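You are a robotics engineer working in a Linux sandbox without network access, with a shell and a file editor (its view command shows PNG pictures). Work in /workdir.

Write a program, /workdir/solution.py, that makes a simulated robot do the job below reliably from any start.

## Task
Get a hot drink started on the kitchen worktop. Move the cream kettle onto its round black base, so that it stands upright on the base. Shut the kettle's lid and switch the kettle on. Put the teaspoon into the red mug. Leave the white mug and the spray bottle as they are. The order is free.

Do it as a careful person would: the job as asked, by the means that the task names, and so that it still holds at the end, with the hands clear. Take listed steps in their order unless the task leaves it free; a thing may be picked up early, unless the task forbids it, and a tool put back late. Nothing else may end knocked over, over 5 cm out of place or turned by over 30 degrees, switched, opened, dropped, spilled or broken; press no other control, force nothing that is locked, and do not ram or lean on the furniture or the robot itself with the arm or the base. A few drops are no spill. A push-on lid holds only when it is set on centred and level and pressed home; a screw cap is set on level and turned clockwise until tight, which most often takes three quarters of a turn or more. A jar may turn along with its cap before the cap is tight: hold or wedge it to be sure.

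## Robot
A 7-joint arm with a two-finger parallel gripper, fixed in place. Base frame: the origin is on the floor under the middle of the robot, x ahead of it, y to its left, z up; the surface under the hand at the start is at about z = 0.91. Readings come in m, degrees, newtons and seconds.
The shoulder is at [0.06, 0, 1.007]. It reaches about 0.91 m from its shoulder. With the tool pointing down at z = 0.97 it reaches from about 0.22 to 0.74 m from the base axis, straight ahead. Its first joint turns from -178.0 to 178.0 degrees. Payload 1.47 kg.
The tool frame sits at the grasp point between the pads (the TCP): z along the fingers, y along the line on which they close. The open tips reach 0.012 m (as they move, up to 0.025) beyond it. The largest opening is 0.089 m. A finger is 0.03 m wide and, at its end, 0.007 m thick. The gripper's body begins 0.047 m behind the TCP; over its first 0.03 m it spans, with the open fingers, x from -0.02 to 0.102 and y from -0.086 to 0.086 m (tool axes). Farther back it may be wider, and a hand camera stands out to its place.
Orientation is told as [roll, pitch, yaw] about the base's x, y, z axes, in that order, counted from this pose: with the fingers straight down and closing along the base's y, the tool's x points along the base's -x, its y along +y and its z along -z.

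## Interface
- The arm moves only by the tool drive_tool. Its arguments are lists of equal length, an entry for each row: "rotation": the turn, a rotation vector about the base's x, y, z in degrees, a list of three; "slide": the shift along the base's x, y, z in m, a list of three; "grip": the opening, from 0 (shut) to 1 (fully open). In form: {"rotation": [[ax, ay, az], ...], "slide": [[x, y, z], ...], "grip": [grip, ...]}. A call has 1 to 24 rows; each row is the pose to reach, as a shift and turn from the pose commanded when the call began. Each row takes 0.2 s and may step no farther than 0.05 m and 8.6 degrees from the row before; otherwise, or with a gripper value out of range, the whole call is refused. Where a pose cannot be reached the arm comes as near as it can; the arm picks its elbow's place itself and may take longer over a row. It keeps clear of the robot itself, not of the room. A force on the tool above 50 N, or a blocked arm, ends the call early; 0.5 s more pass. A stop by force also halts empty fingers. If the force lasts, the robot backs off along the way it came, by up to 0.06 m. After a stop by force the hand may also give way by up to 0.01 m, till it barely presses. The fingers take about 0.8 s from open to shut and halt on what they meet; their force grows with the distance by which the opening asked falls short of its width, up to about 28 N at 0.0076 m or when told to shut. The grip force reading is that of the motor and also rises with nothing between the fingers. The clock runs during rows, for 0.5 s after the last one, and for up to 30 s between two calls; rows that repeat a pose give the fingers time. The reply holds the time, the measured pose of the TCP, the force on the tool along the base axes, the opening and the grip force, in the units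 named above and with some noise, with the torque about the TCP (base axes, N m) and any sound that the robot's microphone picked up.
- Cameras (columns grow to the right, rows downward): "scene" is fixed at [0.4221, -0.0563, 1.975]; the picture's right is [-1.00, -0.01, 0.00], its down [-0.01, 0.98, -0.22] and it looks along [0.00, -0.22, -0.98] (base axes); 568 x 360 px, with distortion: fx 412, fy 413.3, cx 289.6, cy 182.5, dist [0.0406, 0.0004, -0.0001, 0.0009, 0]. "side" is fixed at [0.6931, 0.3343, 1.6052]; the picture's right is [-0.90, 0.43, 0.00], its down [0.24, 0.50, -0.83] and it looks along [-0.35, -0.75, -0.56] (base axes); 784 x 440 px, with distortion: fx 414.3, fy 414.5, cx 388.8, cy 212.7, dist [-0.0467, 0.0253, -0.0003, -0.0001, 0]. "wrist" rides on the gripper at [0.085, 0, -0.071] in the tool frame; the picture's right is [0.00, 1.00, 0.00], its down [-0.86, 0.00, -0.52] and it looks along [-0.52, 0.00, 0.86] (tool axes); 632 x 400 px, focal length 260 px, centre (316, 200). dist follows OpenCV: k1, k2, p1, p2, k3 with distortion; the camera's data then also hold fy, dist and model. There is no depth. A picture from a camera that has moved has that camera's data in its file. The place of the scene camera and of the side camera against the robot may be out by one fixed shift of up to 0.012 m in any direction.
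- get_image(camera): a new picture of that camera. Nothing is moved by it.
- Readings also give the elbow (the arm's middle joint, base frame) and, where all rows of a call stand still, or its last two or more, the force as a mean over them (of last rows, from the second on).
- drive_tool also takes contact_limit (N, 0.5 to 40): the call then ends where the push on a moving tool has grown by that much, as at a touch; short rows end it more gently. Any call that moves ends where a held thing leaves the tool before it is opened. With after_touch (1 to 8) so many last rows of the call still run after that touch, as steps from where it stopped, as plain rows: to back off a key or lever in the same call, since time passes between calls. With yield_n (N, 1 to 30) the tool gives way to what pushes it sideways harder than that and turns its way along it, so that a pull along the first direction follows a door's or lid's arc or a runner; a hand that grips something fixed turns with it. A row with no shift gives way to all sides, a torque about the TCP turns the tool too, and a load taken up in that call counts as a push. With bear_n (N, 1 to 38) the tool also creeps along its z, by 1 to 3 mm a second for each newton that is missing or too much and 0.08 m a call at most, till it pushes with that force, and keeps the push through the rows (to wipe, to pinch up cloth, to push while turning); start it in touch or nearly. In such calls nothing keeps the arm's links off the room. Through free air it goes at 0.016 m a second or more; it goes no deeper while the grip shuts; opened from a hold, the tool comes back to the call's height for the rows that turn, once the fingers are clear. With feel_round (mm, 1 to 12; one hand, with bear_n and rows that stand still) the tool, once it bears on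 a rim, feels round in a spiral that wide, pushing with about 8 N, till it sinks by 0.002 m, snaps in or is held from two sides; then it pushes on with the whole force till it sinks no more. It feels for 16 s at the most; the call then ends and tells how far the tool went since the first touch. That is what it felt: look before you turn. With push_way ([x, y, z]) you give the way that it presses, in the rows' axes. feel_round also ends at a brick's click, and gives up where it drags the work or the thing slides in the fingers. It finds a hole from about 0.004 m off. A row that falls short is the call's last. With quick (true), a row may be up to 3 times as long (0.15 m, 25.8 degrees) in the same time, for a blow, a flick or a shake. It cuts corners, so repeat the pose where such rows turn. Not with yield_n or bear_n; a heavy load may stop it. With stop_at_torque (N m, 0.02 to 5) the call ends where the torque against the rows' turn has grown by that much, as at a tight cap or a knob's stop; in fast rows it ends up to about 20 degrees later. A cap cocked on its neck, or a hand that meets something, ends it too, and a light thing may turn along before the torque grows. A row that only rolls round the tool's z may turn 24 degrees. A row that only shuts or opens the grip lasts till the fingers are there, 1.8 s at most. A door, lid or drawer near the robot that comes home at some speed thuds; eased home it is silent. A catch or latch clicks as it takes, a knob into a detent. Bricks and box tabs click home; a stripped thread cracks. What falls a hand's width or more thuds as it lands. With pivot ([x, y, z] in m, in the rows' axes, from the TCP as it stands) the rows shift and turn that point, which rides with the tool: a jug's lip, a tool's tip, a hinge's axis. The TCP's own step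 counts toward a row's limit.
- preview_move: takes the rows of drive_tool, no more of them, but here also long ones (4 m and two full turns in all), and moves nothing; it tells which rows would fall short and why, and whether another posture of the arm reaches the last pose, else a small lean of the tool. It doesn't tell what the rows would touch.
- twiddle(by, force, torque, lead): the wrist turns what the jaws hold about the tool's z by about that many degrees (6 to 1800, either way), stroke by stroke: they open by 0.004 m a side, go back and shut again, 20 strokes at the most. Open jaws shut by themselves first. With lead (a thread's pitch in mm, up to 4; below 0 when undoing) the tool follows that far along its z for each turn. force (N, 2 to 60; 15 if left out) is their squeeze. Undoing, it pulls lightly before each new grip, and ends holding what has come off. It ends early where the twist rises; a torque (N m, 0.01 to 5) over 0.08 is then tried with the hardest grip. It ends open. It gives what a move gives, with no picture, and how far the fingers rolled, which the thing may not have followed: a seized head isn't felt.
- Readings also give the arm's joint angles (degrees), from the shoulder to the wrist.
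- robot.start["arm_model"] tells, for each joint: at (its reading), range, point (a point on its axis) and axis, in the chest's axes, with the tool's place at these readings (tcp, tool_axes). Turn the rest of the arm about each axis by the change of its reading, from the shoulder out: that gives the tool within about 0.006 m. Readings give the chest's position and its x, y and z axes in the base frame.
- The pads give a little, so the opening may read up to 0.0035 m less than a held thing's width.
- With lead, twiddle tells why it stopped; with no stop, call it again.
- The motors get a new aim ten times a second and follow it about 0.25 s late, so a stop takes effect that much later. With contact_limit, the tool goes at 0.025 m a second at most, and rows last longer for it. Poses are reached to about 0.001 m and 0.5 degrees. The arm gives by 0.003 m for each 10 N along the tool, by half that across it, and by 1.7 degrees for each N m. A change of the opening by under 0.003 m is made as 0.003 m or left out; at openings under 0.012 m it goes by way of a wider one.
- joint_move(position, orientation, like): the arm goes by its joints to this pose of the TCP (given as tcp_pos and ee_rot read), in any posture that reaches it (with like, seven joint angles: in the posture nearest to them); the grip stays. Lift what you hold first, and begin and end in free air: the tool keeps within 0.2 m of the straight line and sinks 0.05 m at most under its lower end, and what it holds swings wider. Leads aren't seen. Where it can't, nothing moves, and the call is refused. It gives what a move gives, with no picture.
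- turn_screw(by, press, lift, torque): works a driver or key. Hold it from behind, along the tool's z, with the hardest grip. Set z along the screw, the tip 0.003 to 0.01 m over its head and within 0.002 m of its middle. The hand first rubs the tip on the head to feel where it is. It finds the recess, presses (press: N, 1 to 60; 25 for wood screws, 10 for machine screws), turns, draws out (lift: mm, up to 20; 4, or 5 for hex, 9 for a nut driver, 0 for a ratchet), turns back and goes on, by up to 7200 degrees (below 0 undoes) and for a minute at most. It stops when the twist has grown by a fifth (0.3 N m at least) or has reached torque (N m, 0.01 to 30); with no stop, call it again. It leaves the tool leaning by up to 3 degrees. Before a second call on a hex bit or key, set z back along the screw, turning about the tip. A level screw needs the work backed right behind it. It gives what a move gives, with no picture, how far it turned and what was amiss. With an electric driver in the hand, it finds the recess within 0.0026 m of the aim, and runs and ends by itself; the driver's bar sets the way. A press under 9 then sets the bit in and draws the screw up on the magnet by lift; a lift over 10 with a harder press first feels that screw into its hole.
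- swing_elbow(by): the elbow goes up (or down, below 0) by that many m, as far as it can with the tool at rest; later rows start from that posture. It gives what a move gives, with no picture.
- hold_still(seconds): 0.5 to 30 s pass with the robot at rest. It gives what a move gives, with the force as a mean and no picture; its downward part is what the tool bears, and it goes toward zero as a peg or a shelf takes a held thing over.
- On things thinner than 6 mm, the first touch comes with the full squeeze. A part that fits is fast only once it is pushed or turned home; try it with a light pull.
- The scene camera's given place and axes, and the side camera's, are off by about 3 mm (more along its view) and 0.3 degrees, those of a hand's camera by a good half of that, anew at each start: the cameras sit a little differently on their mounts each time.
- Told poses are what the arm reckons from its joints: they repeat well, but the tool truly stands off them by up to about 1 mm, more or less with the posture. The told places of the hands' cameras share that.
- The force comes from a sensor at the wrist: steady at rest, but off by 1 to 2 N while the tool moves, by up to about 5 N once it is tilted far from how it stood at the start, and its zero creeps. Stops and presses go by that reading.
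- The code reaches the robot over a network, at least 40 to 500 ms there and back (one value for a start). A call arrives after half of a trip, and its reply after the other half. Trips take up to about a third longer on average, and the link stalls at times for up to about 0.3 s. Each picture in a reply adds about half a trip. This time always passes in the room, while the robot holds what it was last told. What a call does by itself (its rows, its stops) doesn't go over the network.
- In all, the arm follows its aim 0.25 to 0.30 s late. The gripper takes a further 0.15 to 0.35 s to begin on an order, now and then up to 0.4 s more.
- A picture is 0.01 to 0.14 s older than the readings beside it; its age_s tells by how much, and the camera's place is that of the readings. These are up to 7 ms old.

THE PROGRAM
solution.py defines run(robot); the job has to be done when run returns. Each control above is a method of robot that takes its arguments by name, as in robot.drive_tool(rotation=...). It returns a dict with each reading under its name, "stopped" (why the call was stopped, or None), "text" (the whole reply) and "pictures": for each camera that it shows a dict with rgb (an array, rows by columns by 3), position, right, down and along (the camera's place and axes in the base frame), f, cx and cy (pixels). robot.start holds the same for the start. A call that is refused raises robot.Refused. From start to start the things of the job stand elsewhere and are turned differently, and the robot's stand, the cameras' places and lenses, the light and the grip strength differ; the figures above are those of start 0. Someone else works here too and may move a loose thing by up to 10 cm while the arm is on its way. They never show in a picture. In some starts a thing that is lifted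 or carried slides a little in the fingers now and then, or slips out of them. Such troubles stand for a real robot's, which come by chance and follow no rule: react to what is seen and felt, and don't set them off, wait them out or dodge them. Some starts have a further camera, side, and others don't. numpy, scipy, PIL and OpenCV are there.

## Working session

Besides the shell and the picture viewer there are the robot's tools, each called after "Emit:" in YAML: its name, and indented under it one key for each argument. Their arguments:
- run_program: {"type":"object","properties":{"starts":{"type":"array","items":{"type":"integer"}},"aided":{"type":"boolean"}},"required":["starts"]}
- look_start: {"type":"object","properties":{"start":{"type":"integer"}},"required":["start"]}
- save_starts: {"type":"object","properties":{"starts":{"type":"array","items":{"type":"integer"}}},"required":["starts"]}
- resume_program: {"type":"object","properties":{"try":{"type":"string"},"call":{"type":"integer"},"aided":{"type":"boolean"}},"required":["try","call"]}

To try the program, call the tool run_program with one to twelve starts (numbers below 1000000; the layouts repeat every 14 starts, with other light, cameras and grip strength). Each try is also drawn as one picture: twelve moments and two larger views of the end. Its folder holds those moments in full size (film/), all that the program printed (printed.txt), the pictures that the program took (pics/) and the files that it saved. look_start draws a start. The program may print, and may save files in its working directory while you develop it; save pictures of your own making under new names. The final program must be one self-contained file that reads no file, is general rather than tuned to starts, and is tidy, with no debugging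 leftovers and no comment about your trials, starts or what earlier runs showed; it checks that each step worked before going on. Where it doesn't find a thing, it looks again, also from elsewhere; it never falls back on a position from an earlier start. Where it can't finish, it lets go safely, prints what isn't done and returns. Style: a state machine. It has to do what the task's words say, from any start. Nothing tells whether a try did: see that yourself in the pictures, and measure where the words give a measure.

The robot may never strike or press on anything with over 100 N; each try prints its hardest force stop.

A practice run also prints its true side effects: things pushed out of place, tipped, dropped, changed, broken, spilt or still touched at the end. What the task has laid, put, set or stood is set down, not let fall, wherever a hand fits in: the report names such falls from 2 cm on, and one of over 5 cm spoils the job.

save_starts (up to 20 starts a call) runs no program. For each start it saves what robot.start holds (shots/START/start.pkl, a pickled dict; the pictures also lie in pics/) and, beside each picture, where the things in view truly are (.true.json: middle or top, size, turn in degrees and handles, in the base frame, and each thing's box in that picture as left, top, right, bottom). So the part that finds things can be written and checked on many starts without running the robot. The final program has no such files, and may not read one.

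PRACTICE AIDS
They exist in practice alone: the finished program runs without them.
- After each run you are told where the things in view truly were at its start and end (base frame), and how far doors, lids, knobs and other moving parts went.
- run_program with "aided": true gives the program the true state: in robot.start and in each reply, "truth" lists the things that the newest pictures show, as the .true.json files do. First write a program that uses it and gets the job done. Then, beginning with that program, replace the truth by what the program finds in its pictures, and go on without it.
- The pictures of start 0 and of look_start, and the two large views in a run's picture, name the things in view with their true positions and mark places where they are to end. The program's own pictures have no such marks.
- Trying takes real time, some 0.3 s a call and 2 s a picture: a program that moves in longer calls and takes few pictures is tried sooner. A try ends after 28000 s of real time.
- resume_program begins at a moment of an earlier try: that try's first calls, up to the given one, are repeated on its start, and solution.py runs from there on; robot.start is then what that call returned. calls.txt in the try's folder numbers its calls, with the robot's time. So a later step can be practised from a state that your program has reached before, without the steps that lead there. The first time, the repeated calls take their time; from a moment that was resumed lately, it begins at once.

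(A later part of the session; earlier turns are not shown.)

```bash
cd /workdir && cat p1_core.py p2_moves.py
```

```text
"""Put the teaspoon into the red mug, move the kettle onto its base, shut its lid, switch it on.

A state machine (class Job) does the steps. Things are found by fitting simple shape models to the
pictures. Every move is chosen from many candidates, each simulated with a model of the arm and room.
Units are metres and degrees; poses are 4 x 4 matrices in the robot's base frame.
"""
import copy
import itertools
from collections import namedtuple

import cv2
import numpy as np
from scipy.ndimage import grey_closing
from scipy.spatial.transform import Rotation

X, Y, Z = np.eye(3)
TOP = 0.91
FULL_OPENING = 0.0888


class Trouble(Exception):
    """A step did not go as expected."""


# ---------------------------------------------------------------- geometry

def unit(v):
    return v / np.linalg.norm(v, axis=-1, keepdims=True)


def heading(angle):
    angle = np.radians(angle)
    return np.stack([np.cos(angle), np.sin(angle), 0 * angle], -1)


def bearing(v):
    return np.degrees(np.arctan2(v[..., 1], v[..., 0]))


def wrap(angle):
    return (angle + 180) % 360 - 180


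def sind(angle):
    return np.sin(np.radians(angle))


def cosd(angle):
    return np.cos(np.radians(angle))


def pose(position=(0, 0, 0), axes=np.eye(3)):
    frame = np.eye(4)
    frame[:3, :3], frame[:3, 3] = axes, position
    return frame


def turned(axis, angle):
    return pose(axes=Rotation.from_rotvec(axis * angle, degrees=True).as_matrix())


def pointing(z, x):
    """Axes with the given z, and with x as near the given one as can be."""
    z = unit(z)
    x = unit(x - z * (x @ z))
    return np.stack([x, np.cross(z, x), z], 1)


def standing(x, y, yaw=0.0, z=TOP):
    return pose((x, y, z)) @ turned(Z, yaw)


def at(frame, points):
    return np.asarray(points) @ frame[:3, :3].T + frame[:3, 3]


def apart(a, b):
    """The level distance between two frames."""
    return float(np.linalg.norm(a[:2, 3] - b[:2, 3]))


def yaw_of(frame):
    return float(bearing(frame[:3, 0]))


def turn_between(a, b):
    """The rotation vectors (radians) that take the frames a to the frames b."""
    return Rotation.from_matrix(b[..., :3, :3] @ np.swapaxes(a[..., :3, :3], -1, -2)).as_rotvec()


def between(a, b, part):
    """The frames that lie this part of the way from a to b."""
    out = a + (b - a) * part
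    out[..., :3, :3] = Rotation.from_rotvec(turn_between(a, b) * part).as_matrix() @ a[..., :3, :3]
    return out


def steps_needed(a, b, shift, turn):
    far = np.linalg.norm(b[..., :3, 3] - a[..., :3, 3], axis=-1).max() / shift
    wide = np.degrees(np.linalg.norm(turn_between(a, b), axis=-1)).max() / turn
    return max(1, int(np.ceil(max(far, wide))))


def beads(radius, *corners, gap=None):
    """Balls (x, y, z, r) strung along a line through the corners."""
    points = [np.array(corners[0], float)]
    for a, b in zip(corners, corners[1:]):
        count = int(np.ceil(np.linalg.norm(np.subtract(b, a)) / (gap or radius)))
        points += list(np.linspace(a, b, count + 1)[1:])
    return np.c_[points, np.full(len(points), radius)]


def balls_at(frames, balls):
    """The balls as they ride on one frame, or on each of many."""
    balls = np.broadcast_to(balls, frames.shape[:-2] + balls.shape[-2:])
    centres = balls[..., :3] @ np.swapaxes(frames[..., :3, :3], -1, -2) + frames[..., None, :3, 3]
    return np.concatenate([centres, balls[..., 3:]], -1)


# ---------------------------------------------------------------- shapes

# The room's frame is at the worktop's front right corner: x to the wall, y to the sink.
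DEPTH = 0.62
SINK = ((0.091, 0.781), (0.595, 1.365))
FURNITURE = {
    "top": ((0, -0.7, -1), (0.7, 2.4, 0)),
    "wall": ((0.605, -1.5, -1), (1.5, 2.5, 2)),
    "cupboards": ((0.275, -0.01, 0.55), (0.7, 2.5, 2)),
    "microwave": ((0.10, -0.62, -0.1), (0.53, -0.09, 0.25)),
    "tap": ((0.32, 0.96, 0), (0.6, 1.12, 0.35)),
}

# Where tall things may stand that have not been found, and what does not block a view.
UNSEEN = ((0.2, 0, 0), (0.62, 0.8, 0.32))
FLAT = ("top", "wall", "base", "spoon", "switch", "unseen")

# The kettle's frame is in the middle of its foot, with x towards the handle.
KETTLE_WALL = ((0.012, 0.0775), (0.03, 0.078), (0.19, 0.0625))
HANDLE = ((0.06, 0, 0.18), (0.098, 0, 0.18), (0.114, 0, 0.173), (0.1225, 0, 0.156), (0.1265, 0, 0.072),
          (0.12, 0, 0.054), (0.105, 0, 0.0435), (0.072, 0, 0.037))
HANDLE_RADIUS = 0.0115
BAR_X, ARM_Z = 0.125, 0.181
LID_HINGE, LID_OPEN, LID_SHUT = np.array([0.0616, 0, 0.199]), 82.0, 1.0
KNOB = np.array([-0.0745, 0, 0.026])
SWITCH_SIDE, SWITCH_ON = -60.0, 14.0
SWITCH_HINGE, PADDLE, LAMP = np.array([[0.0723, 0, 0.022], [0.041, 0, 0.004], [0.036, 0, 0.003]])
KETTLE_WEIGHT = 14.0
BASE_RADIUS, BASE_RIM, BASE_FLOOR = 0.0895, 0.023, 0.017
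MUG_RADIUS, MUG_HEIGHT, MUG_FLOOR = 0.039, 0.095, 0.008
MUG_HANDLE = ((0.038, 0, 0.079), (0.059, 0, 0.081), (0.0725, 0, 0.062), (0.065, 0, 0.034), (0.038, 0, 0.018))

# The teaspoon's frame is on the worktop under its middle, with x towards the bowl.
SPOON_END, SPOON_NECK, SPOON_TIP = np.array([[-0.069, 0, 0.002], [0.026, 0, 0.011], [0.071, 0, 0.008]])
SPOON_BALLS = np.vstack([beads(0.006, SPOON_END, SPOON_NECK, gap=0.015), beads(0.013, (0.04, 0, 0.008), (0.058, 0, 0.007))])
KETTLE_BALLS = np.vstack([beads(0.082, (0, 0, 0.02), (0, 0, 0.13), gap=0.04), beads(0.02, (-0.062, 0, 0.19)),
                          beads(0.068, (0.045, 0, 0.255)), beads(0.016, *HANDLE[2:6], gap=0.04),
                          beads(0.018, 0.112 * heading(SWITCH_SIDE) + 0.02 * Z)])


def lid_frame(angle):
    return pose(LID_HINGE) @ turned(Y, angle)


def switch_frame(angle):
    return turned(Z, SWITCH_SIDE) @ pose(SWITCH_HINGE) @ turned(Y, angle)


def tip_reach(opening):
    """How far the finger tips stand beyond the TCP."""
    return np.interp(opening, [0, 0.03, 0.06, FULL_OPENING], [0.025, 0.025, 0.0215, 0.012])


def knuckle(opening):
    """Where a finger's outermost joint is: y and z in the tool's frame."""
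    return np.array([np.interp(opening, [0, 0.045, FULL_OPENING], v) for v in ([0.045, 0.063, 0.079], [-0.044, -0.051, -0.068])])


def hand_balls(opening):
    """The hand in the tool's frame: the balls of the pads, and those of the rest."""
    tip, half = tip_reach(opening), opening / 2
    pads, rest = [], []
    for side in (-1, 1):
        for x in (-0.009, 0.009):
            pads.append(beads(0.0065, (x, side * (half + 0.005), tip - 0.006), (x, side * (half + 0.006), tip - 0.032), gap=0.014))
        rest.append(beads(0.012, (0, side * (half + 0.009), tip - 0.046)))
        rest.append(beads(0.008, (0, *knuckle(opening) * (side, 1))))
        rest.append(beads(0.028, (0, side * 0.029, -0.072)))
        rest.append(beads(0.036, (0, side * 0.019, -0.105)))
    rest += [beads(0.026, (0, 0, -0.07)), beads(0.048, (0, 0, -0.145)), beads(0.028, (-0.04, 0, -0.101)),
             beads(0.021, (0.093, 0, -0.083)), beads(0.012, (0.068, 0, -0.104), (0.048, 0, -0.117), gap=0.03)]
    return np.vstack(pads), np.vstack(rest)


def lowest_tip(axes):
    """The middle of the shut fingers' lowest edge, from the TCP."""
    slope = np.clip(axes[2, :2] / 0.08, -1, 1)
    return axes @ np.r_[-slope * (0.015, 0.007), tip_reach(0)]


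# ---------------------------------------------------------------- the arm

# Balls round each link, from the shoulder, with all joints at zero.
LINKS = {
    1: beads(0.054, (0, 0, 0), (0, 0.072, 0), (0, 0.07, 0.12), (0, 0, 0.17), gap=0.075),
    2: beads(0.056, (0.02, 0, 0.22), (0.0525, 0.012, 0.293), gap=0.09),
    3: beads(0.051, (0.0525, -0.072, 0.293), (-0.025, -0.072, 0.38), (-0.025, 0, 0.38), (-0.025, 0, 0.44), gap=0.065),
    4: beads(0.046, (-0.025, 0, 0.49), (-0.025, -0.065, 0.575), (-0.025, -0.068, 0.6355), gap=0.065),
    5: np.vstack([beads(0.05, (-0.025, 0.005, 0.6355), (-0.101, 0, 0.63), gap=0.04),
                  beads(0.046, (-0.101, 0, 0.605), (-0.101, 0, 0.7), gap=0.05)]),
}
LINK_OF = np.concatenate([[link] * len(balls) for link, balls in LINKS.items()])
# The robot's own column, and its mast with the head: x, y, inner and outer radius, foot and top.
ROBOT_POSTS = [(0.06, 0, -1, 0.07, 0, 0.93), (-0.115, 0.165, -1, 0.04, 0, 1.6), (-0.09, 0.17, -1, 0.12, 1.5, 1.8)]


class Arm:
    """Kinematics for many postures at once."""

    def __init__(self, start):
        model = start["arm_model"]
        chest = pose(start["chest position"], np.transpose(start["chest axes"]))
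        self.low, self.high = np.transpose(model["range"])
        self.points = at(chest, model["point"])
        self.axes = unit(np.array(model["axis"]) @ chest[:3, :3].T)
        self.tool = chest @ pose(model["tcp"], Rotation.from_matrix(np.transpose(model["tool_axes"])).as_matrix())
        links, tool = self.forward(-np.array([model["at"]]))
        self.points, self.axes = (v[0] for v in self.joint_lines(links))
        self.tool, self.shoulder = tool[0], self.points[1]

    def forward(self, q):
        """How far each link has moved from the zero posture, and the tool's pose."""
        cross = np.cross(np.eye(3), self.axes[:, None])
        angle = np.radians(q)[..., None, None]
        links = np.zeros(q.shape + (4, 4))
        links[..., :3, :3] = np.eye(3) + np.sin(angle) * cross + (1 - np.cos(angle)) * (cross @ cross)
        links[..., :3, 3] = self.points - (links[..., :3, :3] @ self.points[..., None])[..., 0]
        links[..., 3, 3] = 1
        for joint in range(1, 7):
            links[:, joint] = links[:, joint - 1] @ links[:, joint]
        return links, links[:, 6] @ self.tool

    def joint_lines(self, links):
        points = (links[..., :3, :3] @ self.points[..., None])[..., 0] + links[..., :3, 3]
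        return points, (links[..., :3, :3] @ self.axes[..., None])[..., 0]

    def solve(self, goals, q, rounds):
        """Go to the goals by the least joint motion, as the robot does. Gives postures and what is left."""
        for remaining in range(rounds, -1, -1):
            links, tool = self.forward(q)
            error = np.c_[goals[:, :3, 3] - tool[:, :3, 3], 0.3 * turn_between(tool, goals)]
            if not remaining:
                return q, np.linalg.norm(error, axis=1)
            points, axes = self.joint_lines(links)
            rates = np.concatenate([np.cross(axes, tool[:, None, :3, 3] - points), 0.3 * axes], 2)
            square = rates.transpose(0, 2, 1) @ rates + 5e-5 * np.eye(6)
            step = np.degrees(rates @ np.linalg.solve(square, error[..., None]))[..., 0]
            q = q + step / np.maximum(1, np.abs(step).max(1, keepdims=True) / 25)

    def postures(self, goals):
        """Postures for each goal, with the elbow and wrist either way. Gives the goals' indices too."""
        ways = list(itertools.product((0, -35, 35, -70, 70), (-1, 1)))
        index = np.repeat(np.arange(len(goals)), len(ways))
        swing, flip = np.tile(np.transpose(ways), len(goals))
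        goals = goals[index]
        wrist = goals[:, :3, 3] - 0.25 * goals[:, :3, 2] - self.shoulder
        reach = np.linalg.norm(wrist, axis=1)
        bend = 2 * np.degrees(np.arccos(np.clip(reach / 0.68, 0, 0.97)))
        lean = 80 - np.degrees(np.arcsin(wrist[:, 2] / reach)) - bend / 2
        q = np.zeros((len(goals), 7))
        q[:, :4] = np.c_[bearing(wrist) + swing * np.where(lean > 0, 0.7, 1), lean, -swing, bend + 22]
        left = self.forward(q)[0][:, 3, :3, :3].transpose(0, 2, 1) @ goals[:, :3, :3] @ self.tool[:3, :3].T
        q[:, 4] = bearing(flip[:, None] * left[:, :, 2])
        q[:, 5] = flip * np.degrees(np.arccos(np.clip(left[:, 2, 2], -1, 1)))
        q[:, 6] = bearing(flip[:, None] * left[:, 2] * (-1, 1, 1))
        q, error = self.solve(goals, q, 10)
        q = wrap(q)
        good = (error < 5e-4) & (self.slack(q) > 0)
        return index[good], q[good]

    def slack(self, q):
        """How far the postures keep from the joints' ends and from an elbow that is stretched, folded or low."""
        ends = np.minimum(q - self.low, self.high - q).min(1) - 6
        swing = np.abs(sind(q[:, 1]) * sind(q[:, 2]))
        return np.min([ends, q[:, 3] - 32, 166 - q[:, 3], 2 * (q[:, 1] + 48), 80 * (0.52 - swing)], 0)

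    def balls(self, q, *riders):
        """Balls round the links, and the given balls of the tool's frame, for each posture."""
        links, tool = self.forward(q)
        own = [balls_at(links[:, link], balls + np.r_[self.shoulder, 0]) for link, balls in LINKS.items()]
        return [np.concatenate(own, 1)] + [balls_at(tool, balls) for balls in riders]


# ---------------------------------------------------------------- obstacles and planning

class Obstacles:
    """Named boxes in the room's frame, upright tubes and groups of balls."""

    def __init__(self, room):
        self.into_room = np.linalg.inv(room)
        self.boxes = list(FURNITURE.items())
        self.tubes, self.groups = [], []

    def add_tube(self, name, frame, outer, foot, top, inner=-1):
        self.tubes.append((name, (*frame[:2, 3], inner, outer, frame[2, 3] + foot, frame[2, 3] + top)))

    def add_balls(self, name, frame, balls):
        self.groups.append((name, balls_at(frame, balls)))

    def add_kettle(self, frame, lid):
        for radius, top in ((0.078, 0.07), (0.073, 0.11), (0.069, 0.15), (0.066, 0.2)):
            self.add_tube("kettle", frame, radius, 0, top)
        self.add_balls("kettle", frame, beads(0.016, (-0.064, 0, 0.185)))
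        self.add_balls("handle", frame, beads(HANDLE_RADIUS, *HANDLE, gap=0.018))
        self.add_balls("switch", frame @ switch_frame(0), beads(0.013, PADDLE - 0.006 * Z))
        disc = [(x - 0.062, y, 0.002, 0.014) for x in np.arange(-0.04, 0.05, 0.02) for y in np.arange(-0.05, 0.06, 0.02)
                if np.hypot(x, y) < 0.056]
        self.add_balls("lid", frame @ lid_frame(lid), np.vstack([disc, beads(0.014, KNOB - 0.01 * Z)]))

    def gap(self, balls, skip=()):
        """The least distance of each row of balls from the obstacles."""
        local = at(self.into_room, balls[..., :3])
        least = np.full(balls.shape[:-1], 1.0)
        for name, (low, high) in self.boxes:
            if name not in skip:
                out = np.maximum(low - local, local - high)
                least = np.minimum(least, np.linalg.norm(np.maximum(out, 0), axis=-1) + np.minimum(out.max(-1), 0))
        gaps = [(least - balls[..., 3]).min(-1)]
        gaps += [tube_gap(balls, tube) for name, tube in self.tubes if name not in skip]
        gaps += [ball_gap(balls, group[None]) for name, group in self.groups if name not in skip]
        return np.min(gaps, 0)


def tube_gap(balls, tube):
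    x, y, inner, outer, foot, top = tube
    radius = np.hypot(balls[..., 0] - x, balls[..., 1] - y)
    across, up = np.maximum(inner - radius, radius - outer), np.maximum(foot - balls[..., 2], balls[..., 2] - top)
    distance = np.hypot(np.maximum(across, 0), np.maximum(up, 0)) + np.minimum(np.maximum(across, up), 0)
    return (distance - balls[..., 3]).min(-1)


def ball_gap(a, b):
    squares = (a[..., :3] ** 2).sum(-1)[:, :, None] + (b[..., :3] ** 2).sum(-1)[:, None] \
< truncated lines 343-411 >
...s = np.array([option.load for option in options]) if options[0].load is not None else None
        if starts is None:
            index, q = self.arm.postures(poses[:, 0])
        else:
            index, q = np.arange(len(options)), np.broadcast_to(starts, (len(options), 7))
        load_margins = np.full(len(options), self.LOAD_MARGIN if starts is None and legs[0].laden else -1.0)
        index, first, last, score = self.simulate(poses, loads, legs, index, q, load_margins, give)
        score -= np.array([option.cost for option in options])[index] + np.linalg.norm(first - now, axis=1) / 150
        return [Plan(poses[index[k]], first[k], last[k], score[k], options[index[k]].note) for k in np.argsort(-score)]

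    def free_lines(self, starts, ends, leg, load):
        """Which straight joint moves are free. Their ends may lie closer to things than their middles."""
        starts, ends = np.broadcast_arrays(np.atleast_2d(starts), np.atleast_2d(ends))
        length = np.abs(ends - starts).max(1)
        begin = min(0.0, self.room_left(starts[:1], leg, load)[0] - 0.002)
        alive = np.arange(len(starts))
        for part in self.random.permutation(np.linspace(0, 1, int(length.max() / 3) + 2)):
            q = starts[alive] + (ends[alive] - starts[alive]) * part
            along = length[alive]
            wanted = np.minimum(0.015, np.minimum(begin + 0.0008 * along * part, 0.0008 * along * (1 - part) - 0.002))
            alive = alive[self.room_left(q, leg, load) > wanted]
            if not len(alive):
                break
        return np.isin(np.arange(len(starts)), alive)

    def route(self, start, goal, leg, load=None):
        """Postures that lead from start to goal in straight joint moves, or None."""
        if self.free_lines(start, goal, leg, load)[0]:
            return [goal]
        for spread in (15, 35):
            vias = start + (goal - start) * self.random.random((400, 1)) + self.random.normal(0, spread, (400, 7))
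            vias[::2, 1] = self.random.uniform(-35, 5, 200)
            vias[::2, 3] = self.random.uniform(70, 130, 200)
            vias = vias[(self.arm.slack(vias) > 0) & (self.room_left(vias, leg, load) > 0.03)]
            if not len(vias):
                continue
            out, on = self.free_lines(start, vias, leg, load), self.free_lines(goal, vias, leg, load)
            to_via, from_via = (np.linalg.norm(vias - end, axis=1) for end in (start, goal))
            if (out & on).any():
                return [vias[np.argmin(np.where(out & on, to_via + from_via, np.inf))], goal]
            pairs = list(itertools.product(np.flatnonzero(out), np.flatnonzero(on)))
            pairs.sort(key=lambda p: to_via[p[0]] + np.linalg.norm(vias[p[0]] - vias[p[1]]) + from_via[p[1]])
            if pairs:
                a, b = np.transpose(pairs[:150])
                free = np.flatnonzero(self.free_lines(vias[a], vias[b], leg, load))
                if len(free):
                    return [vias[a[free[0]]], vias[b[free[0]]], goal]
        return None


# ---------------------------------------------------------------- the kitchen and the moves in it

class Kitchen:
    """What is believed about the room and the things in it."""

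    def __init__(self):
        self.room = None
        self.places = {}
        self.lid, self.switch = LID_OPEN, 0.0
        self.spoon_in_mug = False

    def place(self, name):
        if name not in self.places:
            raise Trouble(f"the {name} is not in sight")
        return self.places[name]

    def missing(self):
        names = ["kettle", "base", "red mug", "white mug", "bottle"] + ["spoon"] * (not self.spoon_in_mug)
        return [name for name in names if name not in self.places]

    def resting(self, kettle):
        """The kettle's frame when it stands there: on its base if it is over it."""
        on_base = "base" in self.places and apart(kettle, self.places["base"]) < 0.03
        return standing(*kettle[:2, 3], yaw_of(kettle), TOP + BASE_FLOOR * on_base)

    def with_kettle(self, frame):
        other = copy.copy(self)
        other.places = {**self.places, "kettle": frame}
        return other

    def obstacles(self, without=(), lid=None):
        things = Obstacles(self.room)
        for name, frame in self.places.items():
            if name in without:
                continue
            if name == "kettle":
                things.add_kettle(frame, self.lid if lid is None else lid)
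            elif name == "base":
                things.add_tube(name, frame, BASE_RADIUS, 0, BASE_RIM)
            elif name == "spoon":
                things.add_balls(name, frame, SPOON_BALLS)
            elif name == "bottle":
                things.add_tube(name, frame, 0.05, 0, 0.19)
                things.add_tube(name, frame, 0.065, 0.19, 0.275)
            else:
                things.add_tube(name, frame, MUG_RADIUS + 0.001, 0, MUG_HEIGHT, inner=MUG_RADIUS - 0.005)
                things.add_balls(name, frame, beads(0.009, *MUG_HANDLE[1:4], gap=0.03))
                if name == "red mug" and self.spoon_in_mug:
                    things.add_tube(name, frame, 0.055, MUG_HEIGHT, 0.135)
        return things


def shifted(frame, shift):
    return pose(shift) @ frame


def backed(frame, distance):
    return frame @ pose(-distance * Z)


def leaning(tilts, sides, rolls):
    """Tool axes that lean from straight down, with the hand to the given sides."""
    for tilt, side, roll in itertools.product(tilts, sides, rolls):
        z = -heading(side) * sind(tilt) - Z * cosd(tilt)
        yield tilt, pointing(z, -heading(side) * cosd(tilt) + Z * sind(tilt)) @ turned(Z, roll)[:3, :3]


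BAR_OPENING, BAR_NARROW, BAR_WIDTH, LIFT = 0.045, 0.034, 0.027, 0.038


def kettle_picks(kitchen):
    """Take the handle's bar from the side, with one finger through the loop, and lift.

    The weight is borne best where the bar crosses the pads steeply and the top of the handle lies on that finger.
    """
    kettle, options = kitchen.place("kettle"), []
    for side, pitch, roll in itertools.product((-90, 90), (48, 42, 35, 25), (0, 180)):
        _, axes = next(leaning([90 - pitch], [side], [roll]))
        grip = pose((BAR_X, 0, ARM_Z - 0.0278 / cosd(pitch)), axes)
        hold = kettle @ grip
        below = kettle @ shifted(grip, (0.004, 0, -0.008))
        options.append(Option([backed(below, 0.085), backed(below, 0.055), below, hold, shifted(hold, LIFT * Z)],
                              (48 - pitch) / 10 + roll / 360, balls_at(np.linalg.inv(grip), KETTLE_BALLS), grip))
    things, laden = kitchen.obstacles(), carrying_kettle(kitchen)
    in_loop = Leg(laden.obstacles, BAR_OPENING)
    return options, [Leg(things, BAR_OPENING), Leg(things, BAR_OPENING, near=("kettle", "handle", "lid")), in_loop, in_loop, laden]


def carrying_kettle(kitchen):
    return Leg(kitchen.obstacles(["kettle"]), BAR_WIDTH, laden=True, rests=("top", "base"))


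def out_of_loop(tool):
    below = shifted(tool, -0.006 * Z)
    return [below, backed(below, 0.075)]


def kettle_carries(kitchen, tool, grip, goal):
    """Carry the lifted kettle over the goal, turning it on the way, set it down and draw back."""
    kettle, options = tool @ np.linalg.inv(grip), []
    way = goal[:3, 3] - kettle[:3, 3]
    for turn, (bow, early) in itertools.product(range(-165, 166, 15), ((0, 1 / 3), (0.07, 1 / 3), (0.07, 0.05))):
        poses = [tool]
        for part, turned_part in ((1 / 3, early), (2 / 3, 1 / 3 + early), (1, 1)):
            place = kettle[:3, 3] + way * part - (part < 1) * bow * kitchen.room[:3, 0]
            poses.append(standing(*place[:2], yaw_of(kettle) + turn * turned_part, kettle[2, 3]) @ grip)
        end = standing(*goal[:2, 3], yaw_of(kettle) + turn, goal[2, 3])
        poses += [end @ grip, out_of_loop(end @ grip)[1]]
        options.append(Option(poses, abs(turn) / 120 + 4 * abs(bow) + abs(early - 1 / 3),
                              balls_at(np.linalg.inv(grip), KETTLE_BALLS), end))
    laden = carrying_kettle(kitchen)
    return options, [laden] * 5 + [Leg(laden.obstacles, BAR_OPENING)]


def kettle_turns(kitchen, turn):
    """Pinch the top of the handle and turn the kettle where it stands."""
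    kettle, options = kitchen.place("kettle"), []
    for (tilt, axes), way in itertools.product(leaning((10, 30, 45, 60), range(-120, 121, 20), [0]), (-1, 1)):
        grip = pose(np.array([0.098, 0, ARM_Z]) - 0.012 * axes[:, 2], pointing(axes[:, 2], way * X))
        holds = [kettle @ turned(Z, turn * part) @ grip for part in np.linspace(0, 1, 7)]
        options.append(Option([backed(holds[0], 0.07)] + holds + [backed(holds[-1], 0.06)], tilt / 90 + abs(axes[0, 2]),
                              balls_at(np.linalg.inv(grip), KETTLE_BALLS), grip))
    things = kitchen.obstacles()
    sliding = Leg(kitchen.obstacles(["kettle"]), BAR_WIDTH, laden=True, rests=("top",))
    return options, [Leg(things, BAR_OPENING), Leg(things, BAR_OPENING, near=("kettle", "handle", "lid"))] \
        + [sliding] * 6 + [Leg(sliding.obstacles, BAR_OPENING)]


def lid_nudges(kitchen):
    """Push the open lid from behind with the shut fingers till it tips over."""
    kettle, options = kitchen.place("kettle"), []
    for tilt, axes in leaning((20, 45, 70), range(-90, 91, 30), range(0, 360, 90)):
        tip = pose(-0.012 * axes[:, 2], axes)
        poses = [kettle @ shifted(tip, point) for point in ((0.125, 0, 0.325), (0.112, 0, 0.3), (0.025, 0, 0.293))]
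        options.append(Option(poses + [backed(shifted(poses[-1], 0.01 * Z), 0.03)], abs(axes[0, 1]) / 4))
    before, after = kitchen.obstacles(), kitchen.obstacles(lid=0.0)
    return options, [Leg(before, 0), Leg(before, 0, near=("lid",)), Leg(after, 0), Leg(after, 0)]


def pressing(kitchen, point, depth, tilts, sides, touch):
    """Press straight down on a point of the kettle with the shut fingers."""
    kettle, options = kitchen.place("kettle"), []
    for tilt, axes in leaning(tilts, sides, range(0, 360, 90)):
        contact = kettle @ pose(point - lowest_tip(axes), axes)
        above = shifted(contact, 0.012 * Z)
        options.append(Option([backed(above, 0.05), above, shifted(contact, -depth * Z)], abs(tilt - tilts[0]) / 30))
    things = kitchen.obstacles()
    close = Leg(things, 0, touch=(touch,), near=("kettle", "base", "top"))
    return options, [Leg(things, 0), close, close]


def lid_presses(kitchen):
    return pressing(kitchen, at(lid_frame(0), KNOB), 0.001, (20, 35, 50, 62), range(0, 360, 30), "lid")


def switch_presses(kitchen):
    sides = SWITCH_SIDE + np.arange(-90, 91, 22.5)
    return pressing(kitchen, at(switch_frame(0), PADDLE), 0.012, (30, 15, 45, 60), sides, "switch")


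SPOON_OPENING, SPOON_NARROW = 0.03, 0.016


def spoon_picks(kitchen):
    """Pinch the spoon's handle with the finger tips on the worktop, and lift."""
    spoon, options = kitchen.place("spoon"), []
    for (tilt, axes), skew, bank in itertools.product(leaning((15, 5, 27, -6), [180], (0, 180)), (0, -13, 13), (0, -9, 9, -17, 17)):
        axes = turned(X, bank)[:3, :3] @ axes
        # Fingers that lean sideways need more height, which the handle has nearer the bowl.
        pinch = pose((-0.016 + 0.0006 * abs(bank)) * X)
        hand = pose(np.r_[-tip_reach(0) * axes[:2, 2], -lowest_tip(axes)[2]], axes)
        hold = shifted(spoon @ pinch @ turned(Z, skew) @ hand, SPOON_OPENING / 2 * abs(sind(bank)) * Z)
        options.append(Option([shifted(hold, 0.07 * Z), shifted(hold, 0.018 * Z), hold, shifted(hold, 0.05 * Z)],
                              abs(tilt - 15) / 20 + abs(skew) / 10 + abs(bank) / 7,
                              balls_at(np.linalg.inv(pinch @ hand), SPOON_BALLS), pinch @ hand))
    things = kitchen.obstacles(["spoon"])
    low = Leg(things, SPOON_OPENING, touch=("top",))
    return options, [Leg(things, SPOON_OPENING), low, low, Leg(things, 0.004, touch=("top",), laden=True, rests=("top",))]


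def spoon_drops(kitchen, grip):
    """Lower the spoon into the red mug, bowl first, till it all but stands on the floor."""
    mug, options = kitchen.place("red mug"), []
    for side, lean in itertools.product(range(0, 360, 15), (22, 12, 2)):
        axes = (turned(Z, side) @ turned(Y, 90 - lean))[:3, :3]
        aside = 0.035 * sind(lean) * heading(side)
        spoon = pose(mug[:3, 3] + aside + (MUG_FLOOR + 0.003) * Z, axes) @ pose(-SPOON_TIP)
        hold = spoon @ grip
        options.append(Option([shifted(hold, 0.115 * Z - aside / 2), hold, backed(hold, 0.05)], abs(lean - 22) / 20,
                              balls_at(np.linalg.inv(grip), SPOON_BALLS), spoon))
    things = kitchen.obstacles(["spoon"])
    return options, [Leg(things, 0.004, laden=True), Leg(things, 0.004, near=("red mug",), laden=True, rests=("top", "red mug")),
                     Leg(things, SPOON_NARROW, near=("red mug",))]


WRIST_CAMERA = pose((0.085, 0, -0.071), pointing(np.array([-0.517, 0, 0.856]), Y))


def in_sight(cameras, points, things, skip):
    """Which points the wrist camera sees from each of these poses, past the open fingers."""
    rays = points - cameras[:, None, :3, 3]
    local = rays @ cameras[:, :3, :3]
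    x, y = np.moveaxis(local[..., :2] / np.maximum(local[..., 2:], 1e-3), -1, 0)
    framed = (np.abs(x) < 1.1) & (y > -0.7) & (y < np.where(np.abs(x) < 0.3, 0.55, 0.12))
    along = points[:, None] - unit(rays)[:, :, None] * np.array([0.04, 0.08, 0.12, 0.17, 0.23])[:, None]
    along = np.concatenate([along, 0 * along[..., :1]], -1)
    return framed & (things.gap(along.reshape(-1, 5, 4), skip + FLAT).reshape(framed.shape) > 0)


def viewpoints(kitchen, planner, points, distances, elevations, skip=(), unlike=()):
    """Poses from which the wrist camera sees many of the points, from a side not used yet."""
    count, random, things = 3000, planner.random, kitchen.obstacles()
    if {"kettle", "bottle"} & set(kitchen.missing()):
        things.boxes.append(("unseen", UNSEEN))
    up, sides = random.uniform(*elevations, (count, 1)), heading(random.uniform(0, 360, count))
    away = sides * cosd(up) + Z * sind(up)
    right = unit(np.cross(away, random.normal(size=(count, 3))))
    cameras = np.tile(np.eye(4), (count, 1, 1))
    cameras[:, :3] = np.stack([right, np.cross(right, away), -away, points.mean(0) + away * random.uniform(*distances, (count, 1))], 2)
    cameras = cameras @ turned(X, -13)
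    tools = cameras @ np.linalg.inv(WRIST_CAMERA)
    wrists = np.linalg.norm(tools[:, :3, 3] - 0.25 * tools[:, :3, 2] - planner.arm.shoulder, axis=1)
    near = np.flatnonzero((wrists > 0.25) & (wrists < 0.66))[:600]
    cameras, tools = cameras[near], tools[near]
    seen = in_sight(cameras, points, things, skip)
    costs = 5 * (1 - seen.mean(1))
    for place in unlike:
        costs += 2 * np.maximum(0, 1 - np.linalg.norm(cameras[:, :3, 3] - place, axis=1) / 0.2)
    return [Option([tools[k]], costs[k]) for k in np.argsort(costs)[:300]], [Leg(things, FULL_OPENING)]
```

```bash
cd /workdir && sed -n 338,415p p1_core.py
```

```text
    return (distance - balls[..., 3]).min(-1)


def ball_gap(a, b):
    squares = (a[..., :3] ** 2).sum(-1)[:, :, None] + (b[..., :3] ** 2).sum(-1)[:, None] \
        - 2 * a[..., :3] @ b[..., :3].transpose(0, 2, 1)
    return (np.sqrt(np.maximum(squares, 0)) - a[..., 3][:, :, None] - b[..., 3][:, None]).min((1, 2))


# One stretch of a move. touch: what the pads may touch; near: what the hand may come close to;
# laden: whether the option's load rides along; rests: what that load may touch.
Leg = namedtuple("Leg", "obstacles opening touch near laden rests", defaults=((), (), False, ()))
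# One way of doing a move: a pose for the end of each leg, a cost, the load's balls in the tool's frame.
Option = namedtuple("Option", "poses cost load note", defaults=(0.0, None, None))
Plan = namedtuple("Plan", "poses first last score note")


class Planner:
    LINK_MARGIN, HAND_MARGIN, NEAR_MARGIN, LOAD_MARGIN = 0.015, 0.008, 0.001, 0.004

    def __init__(self, arm):
        self.arm = arm
        self.random = np.random.default_rng(0)

    def room_left(self, q, leg, load=None, load_margin=LOAD_MARGIN):
        """The clearance of each posture beyond the margins."""
        riders = hand_balls(leg.opening) + ((load,) if leg.laden else ())
        links, pads, rest, *carried = self.arm.balls(q, *riders)
        things = leg.obstacles
        hand = np.concatenate([pads[:, ::3], rest] + carried, 1)
        gaps = [things.gap(links) - self.LINK_MARGIN,
                things.gap(rest, leg.touch + leg.near) - self.HAND_MARGIN,
                things.gap(pads, leg.touch + leg.near) - self.HAND_MARGIN,
                tube_gap(np.concatenate([links[:, LINK_OF > 2], hand], 1), ROBOT_POSTS[0]) - 0.01,
                ball_gap(hand, links[:, LINK_OF < 5]) - 0.005,
                ball_gap(links[:, LINK_OF == 5], links[:, LINK_OF < 3]) - 0.005]
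        gaps += [tube_gap(np.concatenate([links, hand], 1), post) - 0.02 for post in ROBOT_POSTS[1:]]
        gaps += [things.gap(balls, leg.rests) - load_margin for balls in carried]
        gaps = np.min(gaps, 0)
        if leg.touch or leg.near:
            close = np.minimum(things.gap(rest), things.gap(pads, leg.touch)) - self.NEAR_MARGIN
            gaps = np.minimum(gaps, 4 * close)
        return gaps

    def simulate(self, poses, loads, legs, index, q, load_margins, give):
        """Follow the options from these postures. Gives those that work, with their ends and scores."""
        first, gap, slack = q, np.full(len(q), 1.0), np.full(len(q), 180.0)
        for k, leg in enumerate(legs):
            before = max(k - 1, 0)
            count = steps_needed(poses[index, before], poses[index, k], 0.02, 6) if len(q) else 0
            if leg.laden:
                # A load that begins close to something only has to get no closer.
                begin = leg.obstacles.gap(balls_at(poses[:, before], loads), leg.rests)
                load_margins = np.clip(begin - 0.002, load_margins, self.LOAD_MARGIN)
            for step in range(1, count + 1):
                goals = between(poses[index, before], poses[index, k], step / count)
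                new, error = self.arm.solve(goals, q, 3)
                slack = np.minimum(slack, self.arm.slack(new))
                gap = np.minimum(gap, self.room_left(new, leg, loads[index] if leg.laden else None, load_margins[index]))
                good = (error < 1e-3) & (np.abs(new - q).max(1) < 14) & (slack > -1000 * give) & (gap > -give)
                index, first, q, gap, slack = (v[good] for v in (index, first, new, gap, slack))
                if not len(q):
                    break
        return index, first, q, np.minimum(gap, 0.025) / 0.0125 + np.minimum(slack, 25) / 25

    def plans(self, options, legs, now, starts=None, give=0.0):
        """The options that work, best first. They begin in any posture, or in the given ones.

        The margins give by so much, so that a plan once begun outlasts small corrections.
        """
        if not options:
            return []
        poses = np.array([option.poses for option in options])
        loads = np.array([option.load for option in options]) if options[0].load is not None else None
        if starts is None:
            index, q = self.arm.postures(poses[:, 0])
        else:
            index, q = np.arange(len(options)), np.broadcast_to(starts, (len(options), 7))
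```

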